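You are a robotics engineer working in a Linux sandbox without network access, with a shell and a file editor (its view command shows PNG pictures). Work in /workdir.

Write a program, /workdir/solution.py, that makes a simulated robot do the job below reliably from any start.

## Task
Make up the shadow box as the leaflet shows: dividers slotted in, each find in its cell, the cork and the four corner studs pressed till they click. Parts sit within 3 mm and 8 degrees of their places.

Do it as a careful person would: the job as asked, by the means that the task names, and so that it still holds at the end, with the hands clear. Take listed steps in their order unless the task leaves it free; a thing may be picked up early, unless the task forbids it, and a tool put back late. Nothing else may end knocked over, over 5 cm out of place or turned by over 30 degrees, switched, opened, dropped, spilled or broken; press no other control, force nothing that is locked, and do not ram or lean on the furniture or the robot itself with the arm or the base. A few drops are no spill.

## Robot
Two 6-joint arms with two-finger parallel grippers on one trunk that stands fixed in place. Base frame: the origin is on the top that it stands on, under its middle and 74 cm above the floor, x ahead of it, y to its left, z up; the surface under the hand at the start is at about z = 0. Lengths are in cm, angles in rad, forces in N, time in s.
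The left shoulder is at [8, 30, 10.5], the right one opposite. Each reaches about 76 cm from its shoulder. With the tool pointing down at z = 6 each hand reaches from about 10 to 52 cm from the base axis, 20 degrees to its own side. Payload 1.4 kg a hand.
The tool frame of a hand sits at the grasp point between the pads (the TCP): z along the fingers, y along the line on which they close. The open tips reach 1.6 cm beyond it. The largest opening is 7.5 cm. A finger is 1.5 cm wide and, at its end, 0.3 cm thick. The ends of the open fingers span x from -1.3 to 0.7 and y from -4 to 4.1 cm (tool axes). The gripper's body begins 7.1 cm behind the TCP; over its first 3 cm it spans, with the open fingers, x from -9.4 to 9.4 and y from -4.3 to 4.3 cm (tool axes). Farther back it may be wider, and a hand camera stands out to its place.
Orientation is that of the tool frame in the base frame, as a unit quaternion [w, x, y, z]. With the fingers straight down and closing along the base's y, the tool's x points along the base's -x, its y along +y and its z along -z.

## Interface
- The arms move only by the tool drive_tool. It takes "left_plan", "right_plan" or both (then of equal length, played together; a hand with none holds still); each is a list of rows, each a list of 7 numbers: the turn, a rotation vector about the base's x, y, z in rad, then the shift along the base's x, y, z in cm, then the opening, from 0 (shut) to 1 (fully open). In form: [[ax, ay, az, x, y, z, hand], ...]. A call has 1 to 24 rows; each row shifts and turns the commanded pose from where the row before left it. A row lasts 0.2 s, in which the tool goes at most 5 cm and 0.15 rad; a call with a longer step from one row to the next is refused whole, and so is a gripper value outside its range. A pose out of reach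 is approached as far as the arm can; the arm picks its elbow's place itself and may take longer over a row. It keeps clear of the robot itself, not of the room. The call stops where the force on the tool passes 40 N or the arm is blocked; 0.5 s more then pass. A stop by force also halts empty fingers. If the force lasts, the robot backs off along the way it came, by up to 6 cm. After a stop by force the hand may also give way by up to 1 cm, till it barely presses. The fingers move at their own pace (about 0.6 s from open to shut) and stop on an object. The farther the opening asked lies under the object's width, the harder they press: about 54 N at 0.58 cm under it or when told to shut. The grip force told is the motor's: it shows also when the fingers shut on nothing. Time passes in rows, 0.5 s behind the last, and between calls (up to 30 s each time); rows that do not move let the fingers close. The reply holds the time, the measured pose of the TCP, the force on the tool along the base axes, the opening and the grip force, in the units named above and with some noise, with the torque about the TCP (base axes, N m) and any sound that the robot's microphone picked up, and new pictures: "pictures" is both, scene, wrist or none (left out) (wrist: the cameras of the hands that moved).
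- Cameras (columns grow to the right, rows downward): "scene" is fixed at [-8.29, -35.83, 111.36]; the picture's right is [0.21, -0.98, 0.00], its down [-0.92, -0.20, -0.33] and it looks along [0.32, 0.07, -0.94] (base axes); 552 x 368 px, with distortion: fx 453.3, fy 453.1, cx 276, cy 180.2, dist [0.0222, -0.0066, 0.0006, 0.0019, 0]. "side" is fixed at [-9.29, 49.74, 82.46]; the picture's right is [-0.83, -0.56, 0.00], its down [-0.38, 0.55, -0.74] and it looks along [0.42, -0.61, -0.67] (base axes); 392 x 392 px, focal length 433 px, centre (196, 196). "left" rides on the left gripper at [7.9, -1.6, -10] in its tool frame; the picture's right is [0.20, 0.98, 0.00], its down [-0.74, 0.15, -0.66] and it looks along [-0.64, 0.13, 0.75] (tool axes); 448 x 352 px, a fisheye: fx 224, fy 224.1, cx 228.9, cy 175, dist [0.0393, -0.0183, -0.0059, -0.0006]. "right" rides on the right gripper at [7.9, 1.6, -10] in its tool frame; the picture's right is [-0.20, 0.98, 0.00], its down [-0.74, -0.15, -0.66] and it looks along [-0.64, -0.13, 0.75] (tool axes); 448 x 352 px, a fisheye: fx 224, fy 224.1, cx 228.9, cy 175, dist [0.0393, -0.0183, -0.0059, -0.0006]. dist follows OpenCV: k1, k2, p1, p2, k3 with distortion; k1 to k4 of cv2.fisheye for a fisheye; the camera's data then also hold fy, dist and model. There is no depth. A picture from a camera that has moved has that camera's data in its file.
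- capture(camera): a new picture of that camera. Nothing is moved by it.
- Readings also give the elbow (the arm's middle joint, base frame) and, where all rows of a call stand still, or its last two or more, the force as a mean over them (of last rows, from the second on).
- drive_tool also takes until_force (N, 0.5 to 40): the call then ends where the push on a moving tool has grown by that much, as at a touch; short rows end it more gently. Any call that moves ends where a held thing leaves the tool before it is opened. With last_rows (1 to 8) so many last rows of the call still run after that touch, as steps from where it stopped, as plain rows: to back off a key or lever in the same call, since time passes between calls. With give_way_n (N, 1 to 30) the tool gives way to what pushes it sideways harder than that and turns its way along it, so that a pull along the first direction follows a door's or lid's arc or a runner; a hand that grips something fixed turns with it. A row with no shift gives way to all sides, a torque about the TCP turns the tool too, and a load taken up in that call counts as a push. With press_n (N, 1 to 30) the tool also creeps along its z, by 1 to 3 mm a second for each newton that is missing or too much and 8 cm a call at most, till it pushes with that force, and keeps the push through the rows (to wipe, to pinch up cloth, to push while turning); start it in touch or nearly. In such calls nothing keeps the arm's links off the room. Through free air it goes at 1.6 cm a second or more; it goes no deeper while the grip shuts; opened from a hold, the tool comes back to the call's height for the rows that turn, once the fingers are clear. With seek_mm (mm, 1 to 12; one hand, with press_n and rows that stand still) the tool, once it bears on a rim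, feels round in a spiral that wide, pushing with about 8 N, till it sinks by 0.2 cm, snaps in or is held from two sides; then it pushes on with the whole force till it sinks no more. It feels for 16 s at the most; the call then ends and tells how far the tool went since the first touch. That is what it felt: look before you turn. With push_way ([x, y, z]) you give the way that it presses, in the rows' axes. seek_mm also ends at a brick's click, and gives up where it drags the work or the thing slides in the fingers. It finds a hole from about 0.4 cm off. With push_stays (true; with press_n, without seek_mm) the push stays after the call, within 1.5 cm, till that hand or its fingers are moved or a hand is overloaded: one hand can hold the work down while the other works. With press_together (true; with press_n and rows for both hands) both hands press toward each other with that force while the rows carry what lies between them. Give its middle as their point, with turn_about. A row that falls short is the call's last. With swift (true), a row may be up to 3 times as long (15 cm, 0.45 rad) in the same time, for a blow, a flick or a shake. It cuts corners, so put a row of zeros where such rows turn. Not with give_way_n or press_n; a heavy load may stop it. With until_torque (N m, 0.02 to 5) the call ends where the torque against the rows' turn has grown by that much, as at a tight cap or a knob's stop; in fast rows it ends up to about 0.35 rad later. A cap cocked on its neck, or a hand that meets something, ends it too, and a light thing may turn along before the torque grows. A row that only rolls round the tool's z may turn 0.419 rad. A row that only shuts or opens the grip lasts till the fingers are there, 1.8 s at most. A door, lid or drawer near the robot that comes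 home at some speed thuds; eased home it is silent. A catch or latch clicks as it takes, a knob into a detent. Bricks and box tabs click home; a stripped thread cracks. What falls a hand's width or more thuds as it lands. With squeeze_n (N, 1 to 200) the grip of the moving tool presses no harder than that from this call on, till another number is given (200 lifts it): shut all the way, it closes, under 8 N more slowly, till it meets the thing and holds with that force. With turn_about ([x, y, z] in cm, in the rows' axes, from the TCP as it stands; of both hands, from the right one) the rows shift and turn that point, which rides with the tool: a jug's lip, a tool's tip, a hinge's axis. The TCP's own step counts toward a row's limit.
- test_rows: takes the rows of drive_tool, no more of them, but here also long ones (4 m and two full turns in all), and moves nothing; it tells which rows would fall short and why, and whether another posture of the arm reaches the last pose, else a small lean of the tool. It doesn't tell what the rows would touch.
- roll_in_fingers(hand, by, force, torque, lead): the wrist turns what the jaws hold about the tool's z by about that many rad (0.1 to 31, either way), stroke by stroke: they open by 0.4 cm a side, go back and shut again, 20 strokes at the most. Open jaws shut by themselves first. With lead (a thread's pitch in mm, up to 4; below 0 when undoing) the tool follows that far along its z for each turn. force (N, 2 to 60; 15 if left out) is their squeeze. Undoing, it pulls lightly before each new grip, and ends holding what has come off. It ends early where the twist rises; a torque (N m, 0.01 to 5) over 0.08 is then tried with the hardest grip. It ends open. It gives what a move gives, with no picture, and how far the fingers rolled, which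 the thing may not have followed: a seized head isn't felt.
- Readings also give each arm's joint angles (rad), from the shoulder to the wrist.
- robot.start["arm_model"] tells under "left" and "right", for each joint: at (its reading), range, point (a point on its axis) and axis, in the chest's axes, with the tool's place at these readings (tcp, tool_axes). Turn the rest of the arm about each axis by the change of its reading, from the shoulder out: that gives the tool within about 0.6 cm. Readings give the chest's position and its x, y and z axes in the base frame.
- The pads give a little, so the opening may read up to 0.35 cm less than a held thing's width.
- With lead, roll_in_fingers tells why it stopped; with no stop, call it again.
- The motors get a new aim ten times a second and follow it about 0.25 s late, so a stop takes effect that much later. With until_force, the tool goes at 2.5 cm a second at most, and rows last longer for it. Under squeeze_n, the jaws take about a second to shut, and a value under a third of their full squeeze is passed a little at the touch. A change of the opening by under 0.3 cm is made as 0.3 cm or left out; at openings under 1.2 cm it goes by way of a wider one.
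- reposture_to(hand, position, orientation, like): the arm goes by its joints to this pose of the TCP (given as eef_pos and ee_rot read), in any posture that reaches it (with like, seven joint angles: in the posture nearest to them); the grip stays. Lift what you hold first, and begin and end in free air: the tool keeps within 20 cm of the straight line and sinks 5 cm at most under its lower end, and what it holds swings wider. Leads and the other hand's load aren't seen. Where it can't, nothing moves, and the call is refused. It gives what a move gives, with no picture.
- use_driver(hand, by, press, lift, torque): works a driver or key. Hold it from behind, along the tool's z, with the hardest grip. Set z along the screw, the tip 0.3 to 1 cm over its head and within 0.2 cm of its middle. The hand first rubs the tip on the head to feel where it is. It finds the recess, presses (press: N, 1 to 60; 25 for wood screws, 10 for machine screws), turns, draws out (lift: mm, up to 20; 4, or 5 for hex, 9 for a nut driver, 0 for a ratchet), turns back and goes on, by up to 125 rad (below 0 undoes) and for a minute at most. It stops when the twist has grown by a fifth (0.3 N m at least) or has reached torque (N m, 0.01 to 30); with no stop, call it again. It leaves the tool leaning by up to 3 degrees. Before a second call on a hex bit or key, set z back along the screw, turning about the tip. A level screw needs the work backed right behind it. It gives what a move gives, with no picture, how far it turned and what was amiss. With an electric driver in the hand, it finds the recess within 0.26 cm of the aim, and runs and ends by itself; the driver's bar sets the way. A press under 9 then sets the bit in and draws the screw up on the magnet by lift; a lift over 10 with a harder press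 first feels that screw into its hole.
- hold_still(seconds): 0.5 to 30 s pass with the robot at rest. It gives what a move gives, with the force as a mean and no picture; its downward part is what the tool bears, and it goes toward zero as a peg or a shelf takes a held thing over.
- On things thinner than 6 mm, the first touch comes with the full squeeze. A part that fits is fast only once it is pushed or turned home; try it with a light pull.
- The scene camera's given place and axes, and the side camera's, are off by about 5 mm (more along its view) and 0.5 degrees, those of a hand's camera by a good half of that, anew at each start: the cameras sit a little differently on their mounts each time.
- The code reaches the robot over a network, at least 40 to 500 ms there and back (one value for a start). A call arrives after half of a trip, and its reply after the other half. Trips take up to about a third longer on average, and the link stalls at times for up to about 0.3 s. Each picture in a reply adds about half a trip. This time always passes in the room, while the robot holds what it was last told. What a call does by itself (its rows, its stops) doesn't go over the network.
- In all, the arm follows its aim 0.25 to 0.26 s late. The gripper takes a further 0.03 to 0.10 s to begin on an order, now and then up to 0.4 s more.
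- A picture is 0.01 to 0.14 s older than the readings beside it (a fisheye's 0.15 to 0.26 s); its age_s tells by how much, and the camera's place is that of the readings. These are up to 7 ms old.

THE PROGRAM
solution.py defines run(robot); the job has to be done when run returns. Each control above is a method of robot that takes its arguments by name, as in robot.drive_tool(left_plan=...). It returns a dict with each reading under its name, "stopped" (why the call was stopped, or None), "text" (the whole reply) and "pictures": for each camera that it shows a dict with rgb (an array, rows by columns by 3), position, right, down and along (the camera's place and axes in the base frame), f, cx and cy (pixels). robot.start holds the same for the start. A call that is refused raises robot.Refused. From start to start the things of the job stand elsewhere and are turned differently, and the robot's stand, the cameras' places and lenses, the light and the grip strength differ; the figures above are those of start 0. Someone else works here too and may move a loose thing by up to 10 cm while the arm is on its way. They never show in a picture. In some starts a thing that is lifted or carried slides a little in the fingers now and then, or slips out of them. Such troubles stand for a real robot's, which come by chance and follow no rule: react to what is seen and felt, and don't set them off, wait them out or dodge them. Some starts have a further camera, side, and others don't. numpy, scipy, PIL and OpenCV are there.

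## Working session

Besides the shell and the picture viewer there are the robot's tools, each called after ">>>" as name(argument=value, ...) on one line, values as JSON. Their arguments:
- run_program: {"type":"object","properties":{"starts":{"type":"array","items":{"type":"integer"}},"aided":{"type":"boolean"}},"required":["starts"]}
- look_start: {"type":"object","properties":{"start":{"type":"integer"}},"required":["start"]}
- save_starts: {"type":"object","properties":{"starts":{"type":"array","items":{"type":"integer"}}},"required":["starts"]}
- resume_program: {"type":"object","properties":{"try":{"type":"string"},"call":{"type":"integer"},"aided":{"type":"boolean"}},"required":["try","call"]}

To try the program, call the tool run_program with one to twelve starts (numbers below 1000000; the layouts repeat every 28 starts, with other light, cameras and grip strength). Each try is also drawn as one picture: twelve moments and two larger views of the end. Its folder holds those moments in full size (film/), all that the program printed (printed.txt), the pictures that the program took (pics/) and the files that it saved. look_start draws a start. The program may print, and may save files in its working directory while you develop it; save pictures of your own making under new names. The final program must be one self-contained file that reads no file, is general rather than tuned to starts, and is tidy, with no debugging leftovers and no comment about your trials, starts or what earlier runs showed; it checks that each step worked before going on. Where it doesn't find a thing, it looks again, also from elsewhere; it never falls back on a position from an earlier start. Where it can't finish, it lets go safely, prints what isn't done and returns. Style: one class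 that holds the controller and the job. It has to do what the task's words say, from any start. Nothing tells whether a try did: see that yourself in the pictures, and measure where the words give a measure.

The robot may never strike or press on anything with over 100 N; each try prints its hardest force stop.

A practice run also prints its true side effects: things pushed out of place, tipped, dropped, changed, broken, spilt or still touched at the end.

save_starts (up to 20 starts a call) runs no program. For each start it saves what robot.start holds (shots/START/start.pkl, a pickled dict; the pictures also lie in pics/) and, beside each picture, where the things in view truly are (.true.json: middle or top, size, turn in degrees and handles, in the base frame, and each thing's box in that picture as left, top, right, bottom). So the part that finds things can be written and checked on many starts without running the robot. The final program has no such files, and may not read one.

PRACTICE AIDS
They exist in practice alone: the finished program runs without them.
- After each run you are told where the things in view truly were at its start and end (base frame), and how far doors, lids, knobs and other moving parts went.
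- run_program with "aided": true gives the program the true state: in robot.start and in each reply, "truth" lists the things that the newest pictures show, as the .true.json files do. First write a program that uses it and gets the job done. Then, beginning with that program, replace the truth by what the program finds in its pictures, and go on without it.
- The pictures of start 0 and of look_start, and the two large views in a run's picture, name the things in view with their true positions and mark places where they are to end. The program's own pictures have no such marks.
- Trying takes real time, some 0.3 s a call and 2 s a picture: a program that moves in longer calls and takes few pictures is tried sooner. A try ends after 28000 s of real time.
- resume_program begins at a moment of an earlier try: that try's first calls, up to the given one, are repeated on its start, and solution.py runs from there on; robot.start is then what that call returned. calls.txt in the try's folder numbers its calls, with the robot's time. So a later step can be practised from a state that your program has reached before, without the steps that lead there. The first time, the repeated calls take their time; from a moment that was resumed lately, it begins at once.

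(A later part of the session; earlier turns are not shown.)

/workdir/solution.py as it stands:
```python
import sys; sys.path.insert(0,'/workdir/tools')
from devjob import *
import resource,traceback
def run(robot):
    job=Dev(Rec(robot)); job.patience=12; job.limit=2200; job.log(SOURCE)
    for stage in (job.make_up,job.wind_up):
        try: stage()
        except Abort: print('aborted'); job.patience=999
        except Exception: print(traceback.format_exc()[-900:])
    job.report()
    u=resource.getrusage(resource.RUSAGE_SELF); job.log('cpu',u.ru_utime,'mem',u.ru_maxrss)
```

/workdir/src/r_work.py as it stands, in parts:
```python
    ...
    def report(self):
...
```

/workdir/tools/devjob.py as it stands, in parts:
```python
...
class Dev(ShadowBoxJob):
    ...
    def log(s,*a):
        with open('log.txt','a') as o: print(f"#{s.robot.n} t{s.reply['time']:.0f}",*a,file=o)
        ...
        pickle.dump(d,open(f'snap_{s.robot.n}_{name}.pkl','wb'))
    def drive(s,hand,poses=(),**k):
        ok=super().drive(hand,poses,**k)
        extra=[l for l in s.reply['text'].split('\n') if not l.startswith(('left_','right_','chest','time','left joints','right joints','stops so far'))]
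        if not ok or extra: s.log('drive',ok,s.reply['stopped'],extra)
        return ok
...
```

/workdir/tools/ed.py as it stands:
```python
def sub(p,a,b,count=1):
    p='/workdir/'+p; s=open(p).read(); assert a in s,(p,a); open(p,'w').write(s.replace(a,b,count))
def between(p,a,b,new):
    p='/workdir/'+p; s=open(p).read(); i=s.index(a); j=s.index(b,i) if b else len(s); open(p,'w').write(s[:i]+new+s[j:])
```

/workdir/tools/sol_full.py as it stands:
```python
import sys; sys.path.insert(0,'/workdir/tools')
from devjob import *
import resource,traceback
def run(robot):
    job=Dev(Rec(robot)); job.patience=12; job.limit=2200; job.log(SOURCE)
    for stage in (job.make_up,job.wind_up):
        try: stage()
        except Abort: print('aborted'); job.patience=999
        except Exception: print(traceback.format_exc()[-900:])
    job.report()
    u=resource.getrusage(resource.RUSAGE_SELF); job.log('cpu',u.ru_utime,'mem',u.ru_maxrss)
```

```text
  File "/workdir/build/all_085ec9.py", line 1089, in travel
    return path is not None and self.drive(hand, [forward(hand, q)[3] for q in path], grip, **options)
                                ~~~~~~~~~~^^^^^^^^^^^^^^^^^^^^^^^^^^^^^^^^^^^^^^^^^^^^^^^^^^^^^^^^^^^^
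TypeError: Dev.drive() takes from 2 to 3 positional arguments but 4 were given

Not done, not in the box: long divider, short divider, short divider, short divider, bottle, teal spool, red spool, cork, large bead, large cog, small bead, small cog, thimble, domino, mask, corner stud, corner stud, corner stud, corner stud

start 69: the program ran to its end; ended at 4 s after 2 calls; force stops 0; side effects: none; picture: runs/022_start69/film.png
truly, at the start (base frame, cm): shadow box middle [26.8, -8.5, 2.1], turned -90.0 degrees; red spool middle [15.1, -24.3, 1.4], turned -34.0 degrees; teal spool middle [35.8, -50.3, 1.4], turned 167.0 degrees; tiny bottle middle [36.7, -33.7, 1.6], turned 13.0 degrees; large cog middle [41.2, -27.2, 0.4], turned 75.0 degrees; small cog middle [42.4, -51.2, 0.4], turned 133.0 degrees; large disc bead middle [14.2, -16.1, 0.4], turned -49.0 degrees; small disc bead middle [31.5, -26.2, 0.4], turned 64.0 degrees; domino middle [38.9, -0.4, 0.5], turned 132.0 degrees; resin mask middle [31.7, -40.5, 0.5], turned 27.0 degrees; thimble middle [42.4, -33.4, 1.1], turned -137.0 degrees; long divider middle [21.5, 18.3, 1.8], turned -90.0 degrees; short divider middle [26.0, 18.3, 1.8], turned -90.0 degrees; short divider middle [30.5, 18.3, 1.8], turned -90.0 degrees; short divider middle [35.0, 18.3, 1.8], turned -90.0 degrees; cork middle [23.9, -45.7, 0.7], turned 130.0 degrees
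truly, at the end (base frame, cm): shadow box middle [26.8, -8.5, 2.1], turned -90.0 degrees; red spool middle [15.1, -24.3, 1.4], turned -34.0 degrees; teal spool middle [35.8, -50.3, 1.4], turned 167.0 degrees; tiny bottle middle [36.7, -33.7, 1.6], turned 13.0 degrees; large cog middle [41.2, -27.2, 0.4], turned 75.0 degrees; small cog middle [42.4, -51.2, 0.4], turned 133.0 degrees; large disc bead middle [14.2, -16.1, 0.4], turned -49.0 degrees; small disc bead middle [31.5, -26.2, 0.4], turned 64.0 degrees; domino middle [38.9, -0.4, 0.5], turned 132.0 degrees; resin mask middle [31.7, -40.5, 0.5], turned 27.0 degrees; thimble middle [42.4, -33.4, 1.1], turned -137.0 degrees; long divider middle [21.5, 18.3, 1.8], turned -90.0 degrees; short divider middle [26.0, 18.3, 1.8], turned -90.0 degrees; short divider middle [30.5, 18.3, 1.8], turned -90.0 degrees; short divider middle [35.0, 18.3, 1.8], turned -90.0 degrees; cork middle [23.9, -45.7, 0.7], turned 130.0 degrees
^^^^^^^^^^^^^^^^^^^^
  File "/workdir/build/all_085ec9.py", line 1209, in tour
    self.park(OTHER[hand])
    ~~~~~~~~~^^^^^^^^^^^^^
  File "/workdir/build/all_085ec9.py", line 1095, in park
    return any(self.clearance(hand, q) > 0 and self.travel(hand, q)
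               for q in (PARKED + [azimuth, 0, 0, 0, 0, 0] for azimuth in (-0.3, 0, 0.4, -0.8)))
  File "/workdir/build/all_085ec9.py", line 1095, in <genexpr>
    return any(self.clearance(hand, q) > 0 and self.travel(hand, q)
                                               ~~~~~~~~~~~^^^^^^^^^
  File "/workdir/build/all_085ec9.py", line 1089, in travel
    return path is not None and self.drive(hand, [forward(hand, q)[3] for q in path], grip, **options)
                                ~~~~~~~~~~^^^^^^^^^^^^^^^^^^^^^^^^^^^^^^^^^^^^^^^^^^^^^^^^^^^^^^^^^^^^
TypeError: Dev.drive() takes from 2 to 3 positional arguments but 4 were given

  try: stage()
         ~~~~~^^
  File "/workdir/build/all_085ec9.py", line 1976, in wind_up
    self.park(hand)
    ~~~~~~~~~^^^^^^
  File "/workdir/build/all_085ec9.py", line 1095, in park
    return any(self.clearance(hand, q) > 0 and self.travel(hand, q)
               for q in (PARKED + [azimuth, 0, 0, 0, 0, 0] for azimuth in (-0.3, 0, 0.4, -0.8)))
  File "/workdir/build/all_085ec9.py", line 1095, in <genexpr>
    return any(self.clearance(hand, q) > 0 and self.travel(hand, q)
                                               ~~~~~~~~~~~^^^^^^^^^
  File "/workdir/build/all_085ec9.py", line 1089, in travel
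    return path is not None and self.drive(hand, [forward(hand, q)[3] for q in path], grip, **options)
                                ~~~~~~~~~~^^^^^^^^^^^^^^^^^^^^^^^^^^^^^^^^^^^^^^^^^^^^^^^^^^^^^^^^^^^^
TypeError: Dev.drive() takes from 2 to 3 positional arguments but 4 were given

Not done, not in the box: long divider, short divider, short divider, short divider, bottle, teal spool, red spool, cork, large bead, large cog, small bead, small cog, thimble, domino, mask, corner stud, corner stud, corner stud, corner stud

start 70: the program ran to its end; ended at 4 s after 2 calls; force stops 0; side effects: none; picture: runs/022_start70/film.png
truly, at the start (base frame, cm): shadow box middle [29.6, -9.7, 2.1], turned -95.0 degrees; red spool middle [40.3, -47.5, 1.4], turned -173.0 degrees; teal spool middle [11.0, -41.1, 1.4], turned -116.0 degrees; tiny bottle middle [35.6, -42.0, 1.6], turned -34.0 degrees; large cog middle [29.1, -44.1, 0.4], turned -140.0 degrees; small cog middle [16.9, -19.8, 0.4], turned -88.0 degrees; large disc bead middle [40.9, -41.2, 0.4], turned -88.0 degrees; small disc bead middle [40.1, -28.2, 0.4], turned 114.0 degrees; domino middle [9.1, -5.2, 0.5], turned -49.0 degrees; resin mask middle [7.8, -16.3, 0.5], turned 67.0 degrees; thimble middle [29.9, -50.3, 1.1], turned -51.0 degrees; long divider middle [23.3, 18.3, 1.8], turned -88.0 degrees; short divider middle [26.0, 18.3, 1.8], turned -90.0 degrees; short divider middle [30.5, 18.3, 1.8], turned -90.0 degrees; short divider middle [35.0, 18.3, 1.8], turned -90.0 degrees; cork middle [15.4, -41.2, 0.7], turned -152.0 degrees
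truly, at the end (base frame, cm): shadow box middle [29.6, -9.7, 2.1], turned -95.0 degrees; red spool middle [40.3, -47.5, 1.4], turned -173.0 degrees; teal spool middle [11.0, -41.1, 1.4], turned -116.0 degrees; tiny bottle middle [35.6, -42.0, 1.6], turned -34.0 degrees; large cog middle [29.1, -44.1, 0.4], turned -140.0 degrees; small cog middle [16.9, -19.8, 0.4], turned -88.0 degrees; large disc bead middle [40.9, -41.2, 0.4], turned -88.0 degrees; small disc bead middle [40.1, -28.2, 0.4], turned 114.0 degrees; domino middle [9.1, -5.2, 0.5], turned -49.0 degrees; resin mask middle [7.8, -16.3, 0.5], turned 67.0 degrees; thimble middle [29.9, -50.3, 1.1], turned -51.0 degrees; long divider middle [23.3, 18.3, 1.8], turned -88.0 degrees; short divider middle [26.0, 18.3, 1.8], turned -90.0 degrees; short divider middle [30.5, 18.3, 1.8], turned -90.0 degrees; short divider middle [35.0, 18.3, 1.8], turned -90.0 degrees; cork middle [15.4, -41.2, 0.7], turned -152.0 degrees
^^^^^^^^^^^^^^^^^^^^
  File "/workdir/build/all_085ec9.py", line 1209, in tour
    self.park(OTHER[hand])
    ~~~~~~~~~^^^^^^^^^^^^^
  File "/workdir/build/all_085ec9.py", line 1095, in park
    return any(self.clearance(hand, q) > 0 and self.travel(hand, q)
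               for q in (PARKED + [azimuth, 0, 0, 0, 0, 0] for azimuth in (-0.3, 0, 0.4, -0.8)))
  File "/workdir/build/all_085ec9.py", line 1095, in <genexpr>
    return any(self.clearance(hand, q) > 0 and self.travel(hand, q)
                                               ~~~~~~~~~~~^^^^^^^^^
  File "/workdir/build/all_085ec9.py", line 1089, in travel
    return path is not None and self.drive(hand, [forward(hand, q)[3] for q in path], grip, **options)
                                ~~~~~~~~~~^^^^^^^^^^^^^^^^^^^^^^^^^^^^^^^^^^^^^^^^^^^^^^^^^^^^^^^^^^^^
TypeError: Dev.drive() takes from 2 to 3 positional arguments but 4 were given

  try: stage()
         ~~~~~^^
  File "/workdir/build/all_085ec9.py", line 1976, in wind_up
    self.park(hand)
    ~~~~~~~~~^^^^^^
  File "/workdir/build/all_085ec9.py", line 1095, in park
    return any(self.clearance(hand, q) > 0 and self.travel(hand, q)
               for q in (PARKED + [azimuth, 0, 0, 0, 0, 0] for azimuth in (-0.3, 0, 0.4, -0.8)))
  File "/workdir/build/all_085ec9.py", line 1095, in <genexpr>
    return any(self.clearance(hand, q) > 0 and self.travel(hand, q)
                                               ~~~~~~~~~~~^^^^^^^^^
  File "/workdir/build/all_085ec9.py", line 1089, in travel
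    return path is not None and self.drive(hand, [forward(hand, q)[3] for q in path], grip, **options)
                                ~~~~~~~~~~^^^^^^^^^^^^^^^^^^^^^^^^^^^^^^^^^^^^^^^^^^^^^^^^^^^^^^^^^^^^
TypeError: Dev.drive() takes from 2 to 3 positional arguments but 4 were given

Not done, not in the box: long divider, short divider, short divider, short divider, bottle, teal spool, red spool, cork, large bead, large cog, small bead, small cog, thimble, domino, mask, corner stud, corner stud, corner stud, corner stud

start 71: the program ran to its end; ended at 3 s after 2 calls; force stops 0; side effects: none; picture: runs/022_start71/film.png
truly, at the start (base frame, cm): shadow box middle [30.5, 20.6, 2.1], turned -81.0 degrees; red spool middle [14.7, 3.6, 1.4], turned -27.0 degrees; teal spool middle [8.2, 4.2, 1.4], turned 140.0 degrees; tiny bottle middle [43.6, 14.5, 1.6], turned -103.0 degrees; large cog middle [22.1, -12.7, 0.4], turned 149.0 degrees; small cog middle [42.3, 1.2, 0.4], turned -119.0 degrees; large disc bead middle [12.9, -7.5, 0.4], turned -167.0 degrees; small disc bead middle [34.8, -19.3, 0.4], turned -15.0 degrees; domino middle [19.9, -20.4, 0.5], turned 19.0 degrees; resin mask middle [34.2, -3.0, 0.5], turned 138.0 degrees; thimble middle [17.4, 12.5, 1.1], turned -62.0 degrees; long divider middle [21.5, 48.3, 1.8], turned -90.0 degrees; short divider middle [26.0, 48.3, 1.8], turned -90.0 degrees; short divider middle [30.5, 48.3, 1.8], turned -90.0 degrees; short divider middle [35.0, 48.3, 1.8], turned -90.0 degrees; cork middle [3.8, -14.5, 0.7], turned 96.0 degrees
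truly, at the end (base frame, cm): shadow box middle [30.5, 20.6, 2.1], turned -81.0 degrees; red spool middle [14.7, 3.6, 1.4], turned -27.0 degrees; teal spool middle [8.2, 4.2, 1.4], turned 140.0 degrees; tiny bottle middle [43.6, 14.5, 1.6], turned -103.0 degrees; large cog middle [22.1, -12.7, 0.4], turned 149.0 degrees; small cog middle [42.3, 1.2, 0.4], turned -119.0 degrees; large disc bead middle [12.9, -7.5, 0.4], turned -167.0 degrees; small disc bead middle [34.8, -19.3, 0.4], turned -15.0 degrees; domino middle [19.9, -20.4, 0.5], turned 19.0 degrees; resin mask middle [34.2, -3.0, 0.5], turned 138.0 degrees; thimble middle [17.4, 12.5, 1.1], turned -62.0 degrees; long divider middle [21.5, 48.3, 1.8], turned -90.0 degrees; short divider middle [26.0, 48.3, 1.8], turned -90.0 degrees; short divider middle [30.5, 48.3, 1.8], turned -90.0 degrees; short divider middle [35.0, 48.3, 1.8], turned -90.0 degrees; cork middle [3.8, -14.5, 0.7], turned 96.0 degrees
^^^^^^^^^^^^^^^^^^^^
  File "/workdir/build/all_085ec9.py", line 1209, in tour
    self.park(OTHER[hand])
    ~~~~~~~~~^^^^^^^^^^^^^
  File "/workdir/build/all_085ec9.py", line 1095, in park
    return any(self.clearance(hand, q) > 0 and self.travel(hand, q)
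               for q in (PARKED + [azimuth, 0, 0, 0, 0, 0] for azimuth in (-0.3, 0, 0.4, -0.8)))
  File "/workdir/build/all_085ec9.py", line 1095, in <genexpr>
    return any(self.clearance(hand, q) > 0 and self.travel(hand, q)
                                               ~~~~~~~~~~~^^^^^^^^^
  File "/workdir/build/all_085ec9.py", line 1089, in travel
    return path is not None and self.drive(hand, [forward(hand, q)[3] for q in path], grip, **options)
                                ~~~~~~~~~~^^^^^^^^^^^^^^^^^^^^^^^^^^^^^^^^^^^^^^^^^^^^^^^^^^^^^^^^^^^^
TypeError: Dev.drive() takes from 2 to 3 positional arguments but 4 were given

  try: stage()
         ~~~~~^^
  File "/workdir/build/all_085ec9.py", line 1976, in wind_up
    self.park(hand)
    ~~~~~~~~~^^^^^^
  File "/workdir/build/all_085ec9.py", line 1095, in park
    return any(self.clearance(hand, q) > 0 and self.travel(hand, q)
               for q in (PARKED + [azimuth, 0, 0, 0, 0, 0] for azimuth in (-0.3, 0, 0.4, -0.8)))
  File "/workdir/build/all_085ec9.py", line 1095, in <genexpr>
    return any(self.clearance(hand, q) > 0 and self.travel(hand, q)
                                               ~~~~~~~~~~~^^^^^^^^^
  File "/workdir/build/all_085ec9.py", line 1089, in travel
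    return path is not None and self.drive(hand, [forward(hand, q)[3] for q in path], grip, **options)
                                ~~~~~~~~~~^^^^^^^^^^^^^^^^^^^^^^^^^^^^^^^^^^^^^^^^^^^^^^^^^^^^^^^^^^^^
TypeError: Dev.drive() takes from 2 to 3 positional arguments but 4 were given

Not done, not in the box: long divider, short divider, short divider, short divider, bottle, teal spool, red spool, cork, large bead, large cog, small bead, small cog, thimble, domino, mask, corner stud, corner stud, corner stud, corner stud

start 74: the program ran to its end; ended at 4 s after 2 calls; force stops 0; side effects: none; picture: runs/022_start74/film.png
truly, at the start (base frame, cm): shadow box middle [28.0, -10.0, 2.1], turned -90.0 degrees; red spool middle [48.0, -43.5, 1.4], turned 32.0 degrees; teal spool middle [39.1, -50.4, 1.4], turned 72.0 degrees; tiny bottle middle [34.6, -46.2, 1.6], turned 77.0 degrees; large cog middle [12.7, -21.4, 0.4], turned -113.0 degrees; small cog middle [39.7, -0.9, 0.4], turned 127.0 degrees; large disc bead middle [24.3, -36.8, 0.4], turned -141.0 degrees; small disc bead middle [38.8, -23.3, 0.4], turned 105.0 degrees; domino middle [4.4, -44.1, 0.5], turned 82.0 degrees; resin mask middle [18.2, -51.4, 0.5], turned 51.0 degrees; thimble middle [24.9, -27.0, 1.1], turned 83.0 degrees; long divider middle [21.5, 18.3, 1.8], turned -90.0 degrees; short divider middle [26.0, 18.3, 1.8], turned -90.0 degrees; short divider middle [30.5, 18.3, 1.8], turned -90.0 degrees; short divider middle [35.0, 18.3, 1.8], turned -90.0 degrees; cork middle [42.4, -5.2, 0.7], turned 153.0 degrees
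truly, at the end (base frame, cm): shadow box middle [28.0, -10.0, 2.1], turned -90.0 degrees; red spool middle [48.0, -43.5, 1.4], turned 32.0 degrees; teal spool middle [39.1, -50.4, 1.4], turned 72.0 degrees; tiny bottle middle [34.6, -46.2, 1.6], turned 77.0 degrees; large cog middle [12.7, -21.4, 0.4], turned -113.0 degrees; small cog middle [39.7, -0.9, 0.4], turned 127.0 degrees; large disc bead middle [24.3, -36.8, 0.4], turned -141.0 degrees; small disc bead middle [38.8, -23.3, 0.4], turned 105.0 degrees; domino middle [4.4, -44.1, 0.5], turned 82.0 degrees; resin mask middle [18.2, -51.4, 0.5], turned 51.0 degrees; thimble middle [24.9, -27.0, 1.1], turned 83.0 degrees; long divider middle [21.5, 18.3, 1.8], turned -90.0 degrees; short divider middle [26.0, 18.3, 1.8], turned -90.0 degrees; short divider middle [30.5, 18.3, 1.8], turned -90.0 degrees; short divider middle [35.0, 18.3, 1.8], turned -90.0 degrees; cork middle [42.4, -5.2, 0.7], turned 153.0 degrees
^^^^^^^^^^^^^^^^^^^^
  File "/workdir/build/all_085ec9.py", line 1209, in tour
    self.park(OTHER[hand])
    ~~~~~~~~~^^^^^^^^^^^^^
  File "/workdir/build/all_085ec9.py", line 1095, in park
    return any(self.clearance(hand, q) > 0 and self.travel(hand, q)
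               for q in (PARKED + [azimuth, 0, 0, 0, 0, 0] for azimuth in (-0.3, 0, 0.4, -0.8)))
  File "/workdir/build/all_085ec9.py", line 1095, in <genexpr>
    return any(self.clearance(hand, q) > 0 and self.travel(hand, q)
                                               ~~~~~~~~~~~^^^^^^^^^
  File "/workdir/build/all_085ec9.py", line 1089, in travel
    return path is not None and self.drive(hand, [forward(hand, q)[3] for q in path], grip, **options)
                                ~~~~~~~~~~^^^^^^^^^^^^^^^^^^^^^^^^^^^^^^^^^^^^^^^^^^^^^^^^^^^^^^^^^^^^
TypeError: Dev.drive() takes from 2 to 3 positional arguments but 4 were given

  try: stage()
         ~~~~~^^
  File "/workdir/build/all_085ec9.py", line 1976, in wind_up
    self.park(hand)
    ~~~~~~~~~^^^^^^
  File "/workdir/build/all_085ec9.py", line 1095, in park
    return any(self.clearance(hand, q) > 0 and self.travel(hand, q)
               for q in (PARKED + [azimuth, 0, 0, 0, 0, 0] for azimuth in (-0.3, 0, 0.4, -0.8)))
  File "/workdir/build/all_085ec9.py", line 1095, in <genexpr>
    return any(self.clearance(hand, q) > 0 and self.travel(hand, q)
                                               ~~~~~~~~~~~^^^^^^^^^
  File "/workdir/build/all_085ec9.py", line 1089, in travel
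    return path is not None and self.drive(hand, [forward(hand, q)[3] for q in path], grip, **options)
                                ~~~~~~~~~~^^^^^^^^^^^^^^^^^^^^^^^^^^^^^^^^^^^^^^^^^^^^^^^^^^^^^^^^^^^^
TypeError: Dev.drive() takes from 2 to 3 positional arguments but 4 were given

Not done, not in the box: long divider, short divider, short divider, short divider, bottle, teal spool, red spool, cork, large bead, large cog, small bead, small cog, thimble, domino, mask, corner stud, corner stud, corner stud, corner stud

start 75: the program ran to its end; ended at 3 s after 2 calls; force stops 0; side effects: none; picture: runs/022_start75/film.png
truly, at the start (base frame, cm): shadow box middle [28.0, 10.0, 2.1], turned -90.0 degrees; red spool middle [3.0, -17.3, 1.4], turned -137.0 degrees; teal spool middle [11.5, -1.8, 1.4], turned -105.0 degrees; tiny bottle middle [19.9, -7.6, 1.6], turned -174.0 degrees; large cog middle [34.2, -10.0, 0.4], turned -65.0 degrees; small cog middle [8.1, 13.0, 0.4], turned -171.0 degrees; large disc bead middle [42.2, -1.3, 0.4], turned -83.0 degrees; small disc bead middle [49.8, -18.1, 0.4], turned -139.0 degrees; domino middle [47.3, -23.9, 0.5], turned 74.0 degrees; resin mask middle [31.5, -18.2, 0.5], turned 106.0 degrees; thimble middle [14.0, 15.0, 1.1], turned -10.0 degrees; long divider middle [21.5, 38.3, 1.8], turned -90.0 degrees; short divider middle [26.0, 38.3, 1.8], turned -90.0 degrees; short divider middle [30.5, 38.3, 1.8], turned -90.0 degrees; short divider middle [35.0, 38.3, 1.8], turned -90.0 degrees; cork middle [23.8, -9.9, 0.7], turned -90.0 degrees
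truly, at the end (base frame, cm): shadow box middle [28.0, 10.0, 2.1], turned -90.0 degrees; red spool middle [3.0, -17.3, 1.4], turned -137.0 degrees; teal spool middle [11.5, -1.8, 1.4], turned -105.0 degrees; tiny bottle middle [19.9, -7.6, 1.6], turned -174.0 degrees; large cog middle [34.2, -10.0, 0.4], turned -65.0 degrees; small cog middle [8.1, 13.0, 0.4], turned -171.0 degrees; large disc bead middle [42.2, -1.3, 0.4], turned -83.0 degrees; small disc bead middle [49.8, -18.1, 0.4], turned -139.0 degrees; domino middle [47.3, -23.9, 0.5], turned 74.0 degrees; resin mask middle [31.5, -18.2, 0.5], turned 106.0 degrees; thimble middle [14.0, 15.0, 1.1], turned -10.0 degrees; long divider middle [21.5, 38.3, 1.8], turned -90.0 degrees; short divider middle [26.0, 38.3, 1.8], turned -90.0 degrees; short divider middle [30.5, 38.3, 1.8], turned -90.0 degrees; short divider middle [35.0, 38.3, 1.8], turned -90.0 degrees; cork middle [23.8, -9.9, 0.7], turned -90.0 degrees
^^^^^^^^^^^^^^^^^^^^
  File "/workdir/build/all_085ec9.py", line 1209, in tour
    self.park(OTHER[hand])
    ~~~~~~~~~^^^^^^^^^^^^^
  File "/workdir/build/all_085ec9.py", line 1095, in park
    return any(self.clearance(hand, q) > 0 and self.travel(hand, q)
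               for q in (PARKED + [azimuth, 0, 0, 0, 0, 0] for azimuth in (-0.3, 0, 0.4, -0.8)))
  File "/workdir/build/all_085ec9.py", line 1095, in <genexpr>
    return any(self.clearance(hand, q) > 0 and self.travel(hand, q)
                                               ~~~~~~~~~~~^^^^^^^^^
  File "/workdir/build/all_085ec9.py", line 1089, in travel
    return path is not None and self.drive(hand, [forward(hand, q)[3] for q in path], grip, **options)
                                ~~~~~~~~~~^^^^^^^^^^^^^^^^^^^^^^^^^^^^^^^^^^^^^^^^^^^^^^^^^^^^^^^^^^^^
TypeError: Dev.drive() takes from 2 to 3 positional arguments but 4 were given

  try: stage()
         ~~~~~^^
  File "/workdir/build/all_085ec9.py", line 1976, in wind_up
    self.park(hand)
    ~~~~~~~~~^^^^^^
  File "/workdir/build/all_085ec9.py", line 1095, in park
    return any(self.clearance(hand, q) > 0 and self.travel(hand, q)
               for q in (PARKED + [azimuth, 0, 0, 0, 0, 0] for azimuth in (-0.3, 0, 0.4, -0.8)))
  File "/workdir/build/all_085ec9.py", line 1095, in <genexpr>
    return any(self.clearance(hand, q) > 0 and self.travel(hand, q)
                                               ~~~~~~~~~~~^^^^^^^^^
  File "/workdir/build/all_085ec9.py", line 1089, in travel
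    return path is not None and self.drive(hand, [forward(hand, q)[3] for q in path], grip, **options)
                                ~~~~~~~~~~^^^^^^^^^^^^^^^^^^^^^^^^^^^^^^^^^^^^^^^^^^^^^^^^^^^^^^^^^^^^
TypeError: Dev.drive() takes from 2 to 3 positional arguments but 4 were given

Not done, not in the box: long divider, short divider, short divider, short divider, bottle, teal spool, red spool, cork, large bead, large cog, small bead, small cog, thimble, domino, mask, corner stud, corner stud, corner stud, corner stud

start 76: the program ran to its end; ended at 4 s after 2 calls; force stops 0; side effects: none; picture: runs/022_start76/film.png
truly, at the start (base frame, cm): shadow box middle [22.7, -13.4, 2.1], turned -90.0 degrees; red spool middle [12.9, -36.4, 1.4], turned 11.0 degrees; teal spool middle [41.2, -52.2, 1.4], turned 143.0 degrees; tiny bottle middle [37.2, -7.4, 1.6], turned -112.0 degrees; large cog middle [4.6, -17.1, 0.4], turned -90.0 degrees; small cog middle [34.5, -28.3, 0.4], turned 12.0 degrees; large disc bead middle [33.1, -39.1, 0.4], turned -67.0 degrees; small disc bead middle [40.6, -32.3, 0.4], turned -123.0 degrees; domino middle [0.7, -46.7, 0.5], turned 76.0 degrees; resin mask middle [21.1, -33.0, 0.5], turned -41.0 degrees; thimble middle [44.7, -46.5, 1.1], turned -39.0 degrees; long divider middle [16.5, 13.3, 1.8], turned -90.0 degrees; short divider middle [21.0, 13.3, 1.8], turned -90.0 degrees; short divider middle [25.5, 13.3, 1.8], turned -90.0 degrees; short divider middle [30.0, 13.3, 1.8], turned -90.0 degrees; cork middle [36.4, -32.6, 0.7], turned -121.0 degrees
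truly, at the end (base frame, cm): shadow box middle [22.7, -13.4, 2.1], turned -90.0 degrees; red spool middle [12.9, -36.4, 1.4], turned 11.0 degrees; teal spool middle [41.2, -52.2, 1.4], turned 143.0 degrees; tiny bottle middle [37.2, -7.4, 1.6], turned -112.0 degrees; large cog middle [4.6, -17.1, 0.4], turned -90.0 degrees; small cog middle [34.5, -28.3, 0.4], turned 12.0 degrees; large disc bead middle [33.1, -39.1, 0.4], turned -67.0 degrees; small disc bead middle [40.6, -32.3, 0.4], turned -123.0 degrees; domino middle [0.7, -46.7, 0.5], turned 76.0 degrees; resin mask middle [21.1, -33.0, 0.5], turned -41.0 degrees; thimble middle [44.7, -46.5, 1.1], turned -39.0 degrees; long divider middle [16.5, 13.3, 1.8], turned -90.0 degrees; short divider middle [21.0, 13.3, 1.8], turned -90.0 degrees; short divider middle [25.5, 13.3, 1.8], turned -90.0 degrees; short divider middle [30.0, 13.3, 1.8], turned -90.0 degrees; cork middle [36.4, -32.6, 0.7], turned -121.0 degrees
^^^^^^^^^^^^^^^^^^^^
  File "/workdir/build/all_085ec9.py", line 1209, in tour
    self.park(OTHER[hand])
    ~~~~~~~~~^^^^^^^^^^^^^
  File "/workdir/build/all_085ec9.py", line 1095, in park
    return any(self.clearance(hand, q) > 0 and self.travel(hand, q)
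               for q in (PARKED + [azimuth, 0, 0, 0, 0, 0] for azimuth in (-0.3, 0, 0.4, -0.8)))
  File "/workdir/build/all_085ec9.py", line 1095, in <genexpr>
    return any(self.clearance(hand, q) > 0 and self.travel(hand, q)
                                               ~~~~~~~~~~~^^^^^^^^^
  File "/workdir/build/all_085ec9.py", line 1089, in travel
    return path is not None and self.drive(hand, [forward(hand, q)[3] for q in path], grip, **options)
                                ~~~~~~~~~~^^^^^^^^^^^^^^^^^^^^^^^^^^^^^^^^^^^^^^^^^^^^^^^^^^^^^^^^^^^^
TypeError: Dev.drive() takes from 2 to 3 positional arguments but 4 were given

  try: stage()
         ~~~~~^^
  File "/workdir/build/all_085ec9.py", line 1976, in wind_up
    self.park(hand)
    ~~~~~~~~~^^^^^^
  File "/workdir/build/all_085ec9.py", line 1095, in park
    return any(self.clearance(hand, q) > 0 and self.travel(hand, q)
               for q in (PARKED + [azimuth, 0, 0, 0, 0, 0] for azimuth in (-0.3, 0, 0.4, -0.8)))
  File "/workdir/build/all_085ec9.py", line 1095, in <genexpr>
    return any(self.clearance(hand, q) > 0 and self.travel(hand, q)
                                               ~~~~~~~~~~~^^^^^^^^^
  File "/workdir/build/all_085ec9.py", line 1089, in travel
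    return path is not None and self.drive(hand, [forward(hand, q)[3] for q in path], grip, **options)
                                ~~~~~~~~~~^^^^^^^^^^^^^^^^^^^^^^^^^^^^^^^^^^^^^^^^^^^^^^^^^^^^^^^^^^^^
TypeError: Dev.drive() takes from 2 to 3 positional arguments but 4 were given

Not done, not in the box: long divider, short divider, short divider, short divider, bottle, teal spool, red spool, cork, large bead, large cog, small bead, small cog, thimble, domino, mask, corner stud, corner stud, corner stud, corner stud

start 77: the program ran to its end; ended at 3 s after 2 calls; force stops 0; side effects: none; picture: runs/022_start77/film.png
truly, at the start (base frame, cm): shadow box middle [27.8, 20.3, 2.1], turned -88.0 degrees; red spool middle [16.3, 24.7, 1.4], turned -31.0 degrees; teal spool middle [14.6, -12.8, 1.4], turned 109.0 degrees; tiny bottle middle [16.4, 0.5, 1.6], turned -56.0 degrees; large cog middle [53.3, -10.6, 0.4], turned -89.0 degrees; small cog middle [29.4, -11.6, 0.4], turned -156.0 degrees; large disc bead middle [8.0, -14.6, 0.4], turned -109.0 degrees; small disc bead middle [30.2, -5.8, 0.4], turned -107.0 degrees; domino middle [24.1, 2.4, 0.5], turned 133.0 degrees; resin mask middle [42.2, -10.3, 0.5], turned -90.0 degrees; thimble middle [38.9, 20.4, 1.1], turned 144.0 degrees; long divider middle [21.5, 48.3, 1.8], turned -90.0 degrees; short divider middle [26.0, 48.3, 1.8], turned -90.0 degrees; short divider middle [30.5, 48.3, 1.8], turned -90.0 degrees; short divider middle [35.0, 48.3, 1.8], turned -90.0 degrees; cork middle [40.2, 14.7, 0.7], turned 22.0 degrees
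truly, at the end (base frame, cm): shadow box middle [27.8, 20.3, 2.1], turned -88.0 degrees; red spool middle [16.3, 24.7, 1.4], turned -31.0 degrees; teal spool middle [14.6, -12.8, 1.4], turned 109.0 degrees; tiny bottle middle [16.4, 0.5, 1.6], turned -56.0 degrees; large cog middle [53.3, -10.6, 0.4], turned -89.0 degrees; small cog middle [29.4, -11.6, 0.4], turned -156.0 degrees; large disc bead middle [8.0, -14.6, 0.4], turned -109.0 degrees; small disc bead middle [30.2, -5.8, 0.4], turned -107.0 degrees; domino middle [24.1, 2.4, 0.5], turned 133.0 degrees; resin mask middle [42.2, -10.3, 0.5], turned -90.0 degrees; thimble middle [38.9, 20.4, 1.1], turned 144.0 degrees; long divider middle [21.5, 48.3, 1.8], turned -90.0 degrees; short divider middle [26.0, 48.3, 1.8], turned -90.0 degrees; short divider middle [30.5, 48.3, 1.8], turned -90.0 degrees; short divider middle [35.0, 48.3, 1.8], turned -90.0 degrees; cork middle [40.2, 14.7, 0.7], turned 22.0 degrees
^^^^^^^^^^^^^^^^^^^^
  File "/workdir/build/all_085ec9.py", line 1209, in tour
    self.park(OTHER[hand])
    ~~~~~~~~~^^^^^^^^^^^^^
  File "/workdir/build/all_085ec9.py", line 1095, in park
    return any(self.clearance(hand, q) > 0 and self.travel(hand, q)
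               for q in (PARKED + [azimuth, 0, 0, 0, 0, 0] for azimuth in (-0.3, 0, 0.4, -0.8)))
  File "/workdir/build/all_085ec9.py", line 1095, in <genexpr>
    return any(self.clearance(hand, q) > 0 and self.travel(hand, q)
                                               ~~~~~~~~~~~^^^^^^^^^
  File "/workdir/build/all_085ec9.py", line 1089, in travel
    return path is not None and self.drive(hand, [forward(hand, q)[3] for q in path], grip, **options)
                                ~~~~~~~~~~^^^^^^^^^^^^^^^^^^^^^^^^^^^^^^^^^^^^^^^^^^^^^^^^^^^^^^^^^^^^
TypeError: Dev.drive() takes from 2 to 3 positional arguments but 4 were given

  try: stage()
         ~~~~~^^
  File "/workdir/build/all_085ec9.py", line 1976, in wind_up
    self.park(hand)
    ~~~~~~~~~^^^^^^
  File "/workdir/build/all_085ec9.py", line 1095, in park
    return any(self.clearance(hand, q) > 0 and self.travel(hand, q)
               for q in (PARKED + [azimuth, 0, 0, 0, 0, 0] for azimuth in (-0.3, 0, 0.4, -0.8)))
  File "/workdir/build/all_085ec9.py", line 1095, in <genexpr>
    return any(self.clearance(hand, q) > 0 and self.travel(hand, q)
                                               ~~~~~~~~~~~^^^^^^^^^
  File "/workdir/build/all_085ec9.py", line 1089, in travel
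    return path is not None and self.drive(hand, [forward(hand, q)[3] for q in path], grip, **options)
                                ~~~~~~~~~~^^^^^^^^^^^^^^^^^^^^^^^^^^^^^^^^^^^^^^^^^^^^^^^^^^^^^^^^^^^^
TypeError: Dev.drive() takes from 2 to 3 positional arguments but 4 were given

Not done, not in the box: long divider, short divider, short divider, short divider, bottle, teal spool, red spool, cork, large bead, large cog, small bead, small cog, thimble, domino, mask, corner stud, corner stud, corner stud, corner stud

start 78: the program ran to its end; ended at 3 s after 2 calls; force stops 0; side effects: none; picture: runs/022_start78/film.png
truly, at the start (base frame, cm): shadow box middle [26.8, 10.6, 2.1], turned -83.0 degrees; red spool middle [11.4, 7.0, 1.4], turned -118.0 degrees; teal spool middle [32.9, -36.4, 1.4], turned 57.0 degrees; tiny bottle middle [14.0, -11.3, 1.6], turned 66.0 degrees; large cog middle [6.1, -16.3, 0.4], turned 26.0 degrees; small cog middle [8.6, -2.3, 0.4], turned -68.0 degrees; large disc bead middle [39.5, -12.3, 0.4], turned -75.0 degrees; small disc bead middle [38.9, -5.5, 0.4], turned -48.0 degrees; domino middle [28.5, -17.7, 0.5], turned -109.0 degrees; resin mask middle [51.1, -17.7, 0.5], turned -22.0 degrees; thimble middle [39.7, 28.3, 1.1], turned -112.0 degrees; long divider middle [22.7, 38.3, 1.8], turned -92.0 degrees; short divider middle [26.0, 38.3, 1.8], turned -90.0 degrees; short divider middle [30.5, 38.3, 1.8], turned -90.0 degrees; short divider middle [35.0, 38.3, 1.8], turned -90.0 degrees; cork middle [19.0, -28.6, 0.7], turned 74.0 degrees
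truly, at the end (base frame, cm): shadow box middle [26.8, 10.6, 2.1], turned -83.0 degrees; red spool middle [11.4, 7.0, 1.4], turned -118.0 degrees; teal spool middle [32.9, -36.4, 1.4], turned 57.0 degrees; tiny bottle middle [14.0, -11.3, 1.6], turned 66.0 degrees; large cog middle [6.1, -16.3, 0.4], turned 26.0 degrees; small cog middle [8.6, -2.3, 0.4], turned -68.0 degrees; large disc bead middle [39.5, -12.3, 0.4], turned -75.0 degrees; small disc bead middle [38.9, -5.5, 0.4], turned -48.0 degrees; domino middle [28.5, -17.7, 0.5], turned -109.0 degrees; resin mask middle [51.1, -17.7, 0.5], turned -22.0 degrees; thimble middle [39.7, 28.3, 1.1], turned -112.0 degrees; long divider middle [22.7, 38.3, 1.8], turned -92.0 degrees; short divider middle [26.0, 38.3, 1.8], turned -90.0 degrees; short divider middle [30.5, 38.3, 1.8], turned -90.0 degrees; short divider middle [35.0, 38.3, 1.8], turned -90.0 degrees; cork middle [19.0, -28.6, 0.7], turned 74.0 degrees
^^^^^^^^^^^^^^^^^^^^
  File "/workdir/build/all_085ec9.py", line 1209, in tour
    self.park(OTHER[hand])
    ~~~~~~~~~^^^^^^^^^^^^^
  File "/workdir/build/all_085ec9.py", line 1095, in park
    return any(self.clearance(hand, q) > 0 and self.travel(hand, q)
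               for q in (PARKED + [azimuth, 0, 0, 0, 0, 0] for azimuth in (-0.3, 0, 0.4, -0.8)))
  File "/workdir/build/all_085ec9.py", line 1095, in <genexpr>
    return any(self.clearance(hand, q) > 0 and self.travel(hand, q)
                                               ~~~~~~~~~~~^^^^^^^^^
  File "/workdir/build/all_085ec9.py", line 1089, in travel
    return path is not None and self.drive(hand, [forward(hand, q)[3] for q in path], grip, **options)
                                ~~~~~~~~~~^^^^^^^^^^^^^^^^^^^^^^^^^^^^^^^^^^^^^^^^^^^^^^^^^^^^^^^^^^^^
TypeError: Dev.drive() takes from 2 to 3 positional arguments but 4 were given

  try: stage()
         ~~~~~^^
  File "/workdir/build/all_085ec9.py", line 1976, in wind_up
    self.park(hand)
    ~~~~~~~~~^^^^^^
  File "/workdir/build/all_085ec9.py", line 1095, in park
    return any(self.clearance(hand, q) > 0 and self.travel(hand, q)
               for q in (PARKED + [azimuth, 0, 0, 0, 0, 0] for azimuth in (-0.3, 0, 0.4, -0.8)))
  File "/workdir/build/all_085ec9.py", line 1095, in <genexpr>
    return any(self.clearance(hand, q) > 0 and self.travel(hand, q)
                                               ~~~~~~~~~~~^^^^^^^^^
  File "/workdir/build/all_085ec9.py", line 1089, in travel
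    return path is not None and self.drive(hand, [forward(hand, q)[3] for q in path], grip, **options)
                                ~~~~~~~~~~^^^^^^^^^^^^^^^^^^^^^^^^^^^^^^^^^^^^^^^^^^^^^^^^^^^^^^^^^^^^
TypeError: Dev.drive() takes from 2 to 3 positional arguments but 4 were given

Not done, not in the box: long divider, short divider, short divider, short divider, bottle, teal spool, red spool, cork, large bead, large cog, small bead, small cog, thimble, domino, mask, corner stud, corner stud, corner stud, corner stud

start 57: the program ran to its end; ended at 3 s after 2 calls; force stops 0; side effects: none; picture: runs/022_start57/film.png
truly, at the start (base frame, cm): shadow box middle [27.8, -9.9, 2.1], turned -92.0 degrees; red spool middle [32.1, -44.3, 1.4], turned 150.0 degrees; teal spool middle [20.8, -27.9, 1.4], turned 121.0 degrees; tiny bottle middle [41.1, 4.2, 1.6], turned -145.0 degrees; large cog middle [31.4, -39.3, 0.4], turned -89.0 degrees; small cog middle [28.6, -50.9, 0.4], turned -105.0 degrees; large disc bead middle [11.4, -44.5, 0.4], turned 68.0 degrees; small disc bead middle [22.2, -35.6, 0.4], turned -174.0 degrees; domino middle [39.5, -9.2, 0.5], turned 63.0 degrees; resin mask middle [41.8, -17.1, 0.5], turned 170.0 degrees; thimble middle [15.9, -6.2, 1.1], turned 158.0 degrees; long divider middle [21.5, 18.3, 1.8], turned -90.0 degrees; short divider middle [26.0, 18.3, 1.8], turned -90.0 degrees; short divider middle [30.5, 18.3, 1.8], turned -90.0 degrees; short divider middle [35.0, 18.3, 1.8], turned -90.0 degrees; cork middle [16.5, -29.9, 0.7], turned -82.0 degrees
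truly, at the end (base frame, cm): shadow box middle [27.8, -9.9, 2.1], turned -92.0 degrees; red spool middle [32.1, -44.3, 1.4], turned 150.0 degrees; teal spool middle [20.8, -27.9, 1.4], turned 121.0 degrees; tiny bottle middle [41.1, 4.2, 1.6], turned -145.0 degrees; large cog middle [31.4, -39.3, 0.4], turned -89.0 degrees; small cog middle [28.6, -50.9, 0.4], turned -105.0 degrees; large disc bead middle [11.4, -44.5, 0.4], turned 68.0 degrees; small disc bead middle [22.2, -35.6, 0.4], turned -174.0 degrees; domino middle [39.5, -9.2, 0.5], turned 63.0 degrees; resin mask middle [41.8, -17.1, 0.5], turned 170.0 degrees; thimble middle [15.9, -6.2, 1.1], turned 158.0 degrees; long divider middle [21.5, 18.3, 1.8], turned -90.0 degrees; short divider middle [26.0, 18.3, 1.8], turned -90.0 degrees; short divider middle [30.5, 18.3, 1.8], turned -90.0 degrees; short divider middle [35.0, 18.3, 1.8], turned -90.0 degrees; cork middle [16.5, -29.9, 0.7], turned -82.0 degrees
^^^^^^^^^^^^^^^^^^^^
  File "/workdir/build/all_085ec9.py", line 1209, in tour
    self.park(OTHER[hand])
    ~~~~~~~~~^^^^^^^^^^^^^
  File "/workdir/build/all_085ec9.py", line 1095, in park
    return any(self.clearance(hand, q) > 0 and self.travel(hand, q)
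               for q in (PARKED + [azimuth, 0, 0, 0, 0, 0] for azimuth in (-0.3, 0, 0.4, -0.8)))
  File "/workdir/build/all_085ec9.py", line 1095, in <genexpr>
    return any(self.clearance(hand, q) > 0 and self.travel(hand, q)
                                               ~~~~~~~~~~~^^^^^^^^^
  File "/workdir/build/all_085ec9.py", line 1089, in travel
    return path is not None and self.drive(hand, [forward(hand, q)[3] for q in path], grip, **options)
                                ~~~~~~~~~~^^^^^^^^^^^^^^^^^^^^^^^^^^^^^^^^^^^^^^^^^^^^^^^^^^^^^^^^^^^^
TypeError: Dev.drive() takes from 2 to 3 positional arguments but 4 were given

  try: stage()
         ~~~~~^^
  File "/workdir/build/all_085ec9.py", line 1976, in wind_up
    self.park(hand)
    ~~~~~~~~~^^^^^^
  File "/workdir/build/all_085ec9.py", line 1095, in park
    return any(self.clearance(hand, q) > 0 and self.travel(hand, q)
               for q in (PARKED + [azimuth, 0, 0, 0, 0, 0] for azimuth in (-0.3, 0, 0.4, -0.8)))
  File "/workdir/build/all_085ec9.py", line 1095, in <genexpr>
    return any(self.clearance(hand, q) > 0 and self.travel(hand, q)
                                               ~~~~~~~~~~~^^^^^^^^^
  File "/workdir/build/all_085ec9.py", line 1089, in travel
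    return path is not None and self.drive(hand, [forward(hand, q)[3] for q in path], grip, **options)
                                ~~~~~~~~~~^^^^^^^^^^^^^^^^^^^^^^^^^^^^^^^^^^^^^^^^^^^^^^^^^^^^^^^^^^^^
TypeError: Dev.drive() takes from 2 to 3 positional arguments but 4 were given

Not done, not in the box: long divider, short divider, short divider, short divider, bottle, teal spool, red spool, cork, large bead, large cog, small bead, small cog, thimble, domino, mask, corner stud, corner stud, corner stud, corner stud
```

```bash
cd /workdir/tools; python - <<'E'
from ed import *
sub('tools/devjob.py',"    def drive(s,hand,poses=(),**k):\n        ok=super().drive(hand,poses,**k)","    def drive(s,hand,*a,**k):\n        ok=super().drive(hand,*a,**k)")
sub('tools/sol_full.py',"except Exception: print(traceback.format_exc()[-900:])","except Exception as e: job.log('EXC',traceback.format_exc()); print('EXC',repr(e)[:100])")
sub('tools/sol_full.py',"    job.report()","    m=[p.kind.name for p in job.parts if p.seat is None]; print('missing',len(m),m[:1],'unseen',[p.kind.name for p in job.parts if p.seat is not None and not p.confirmed])")
E
sed 's/job.limit=2200/job.limit=230/' sol_full.py > ../solution.py; rm -rf ../runs/022_*
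```

```text
(no output)
```

>>> run_program(starts=[60])

```text
start 60: the program ran to its end; ended at 263 s after 117 calls; force stops 0; side effects: none; picture: runs/023_start60/film.png
truly, at the start (base frame, cm): shadow box middle [21.3, -3.1, 2.1], turned 168.0 degrees; red spool middle [29.1, -34.9, 1.4], turned 165.0 degrees; teal spool middle [34.4, -38.1, 1.4], turned 19.0 degrees; tiny bottle middle [39.1, -40.8, 1.6], turned 62.0 degrees; large cog middle [33.8, -22.4, 0.4], turned 108.0 degrees; small cog middle [0.0, -36.8, 0.4], turned 82.0 degrees; large disc bead middle [26.1, -28.0, 0.4], turned 65.0 degrees; small disc bead middle [31.1, -44.5, 0.4], turned 128.0 degrees; domino middle [1.5, -14.5, 0.5], turned 55.0 degrees; resin mask middle [11.8, -21.2, 0.5], turned 14.0 degrees; thimble middle [23.8, -43.2, 1.1], turned 135.0 degrees; long divider middle [16.5, 23.3, 1.8], turned -90.0 degrees; short divider middle [21.0, 23.3, 1.8], turned -90.0 degrees; short divider middle [25.5, 23.3, 1.8], turned -90.0 degrees; short divider middle [30.0, 23.3, 1.8], turned -90.0 degrees; cork middle [22.7, -48.5, 0.7], turned 8.0 degrees
truly, at the end (base frame, cm): shadow box middle [21.3, -3.1, 2.1], turned 168.0 degrees; red spool middle [29.1, -34.9, 1.4], turned 165.0 degrees; teal spool middle [34.4, -38.1, 1.4], turned 19.0 degrees; tiny bottle middle [39.1, -40.8, 1.6], turned 62.0 degrees; large cog middle [33.8, -22.4, 0.4], turned 108.0 degrees; small cog middle [0.0, -36.8, 0.4], turned 82.0 degrees; large disc bead middle [26.1, -28.0, 0.4], turned 65.0 degrees; small disc bead middle [31.1, -44.5, 0.4], turned 128.0 degrees; domino middle [1.5, -14.5, 0.5], turned 55.0 degrees; resin mask middle [11.8, -21.2, 0.5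], turned 14.0 degrees; thimble middle [23.8, -43.2, 1.1], turned 135.0 degrees; long divider middle [21.3, -3.1, 1.9], turned 168.0 degrees; short divider middle [21.0, 23.3, 1.8], turned -90.0 degrees; short divider middle [15.5, -1.9, 1.9], turned -102.0 degrees; short divider middle [30.0, 23.3, 1.8], turned -90.0 degrees; cork middle [22.7, -48.5, 0.7], turned 8.0 degrees
aborted
missing 17 ['short divider'] unseen []
```

```bash
cd /workdir; cp tools/sol_full.py solution.py; cat solution.py; python tools/sum.py 023
```

```text
import sys; sys.path.insert(0,'/workdir/tools')
from devjob import *
import resource,traceback
def run(robot):
    job=Dev(Rec(robot)); job.patience=12; job.limit=2200; job.log(SOURCE)
    for stage in (job.make_up,job.wind_up):
        try: stage()
        except Abort: print('aborted'); job.patience=999
        except Exception as e: job.log('EXC',traceback.format_exc()); print('EXC',repr(e)[:100])
    m=[p.kind.name for p in job.parts if p.seat is None]; print('missing',len(m),m[:1],'unseen',[p.kind.name for p in job.parts if p.seat is not None and not p.confirmed])
    u=resource.getrusage(resource.RUSAGE_SELF); job.log('cpu',u.ru_utime,'mem',u.ru_maxrss)
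== 023_start60
 #49 long divider left lean 10 cost 2.5 w0.4/2.4 lead 0 gap 2.0 from [17 23] to [21 -3] | w; w; slid; unseen
 #114 short divider left lean 0 cost 1.7 w0.4/2.4 lead 0 gap 5.1 from [21 23] to [21 -3] | 
```

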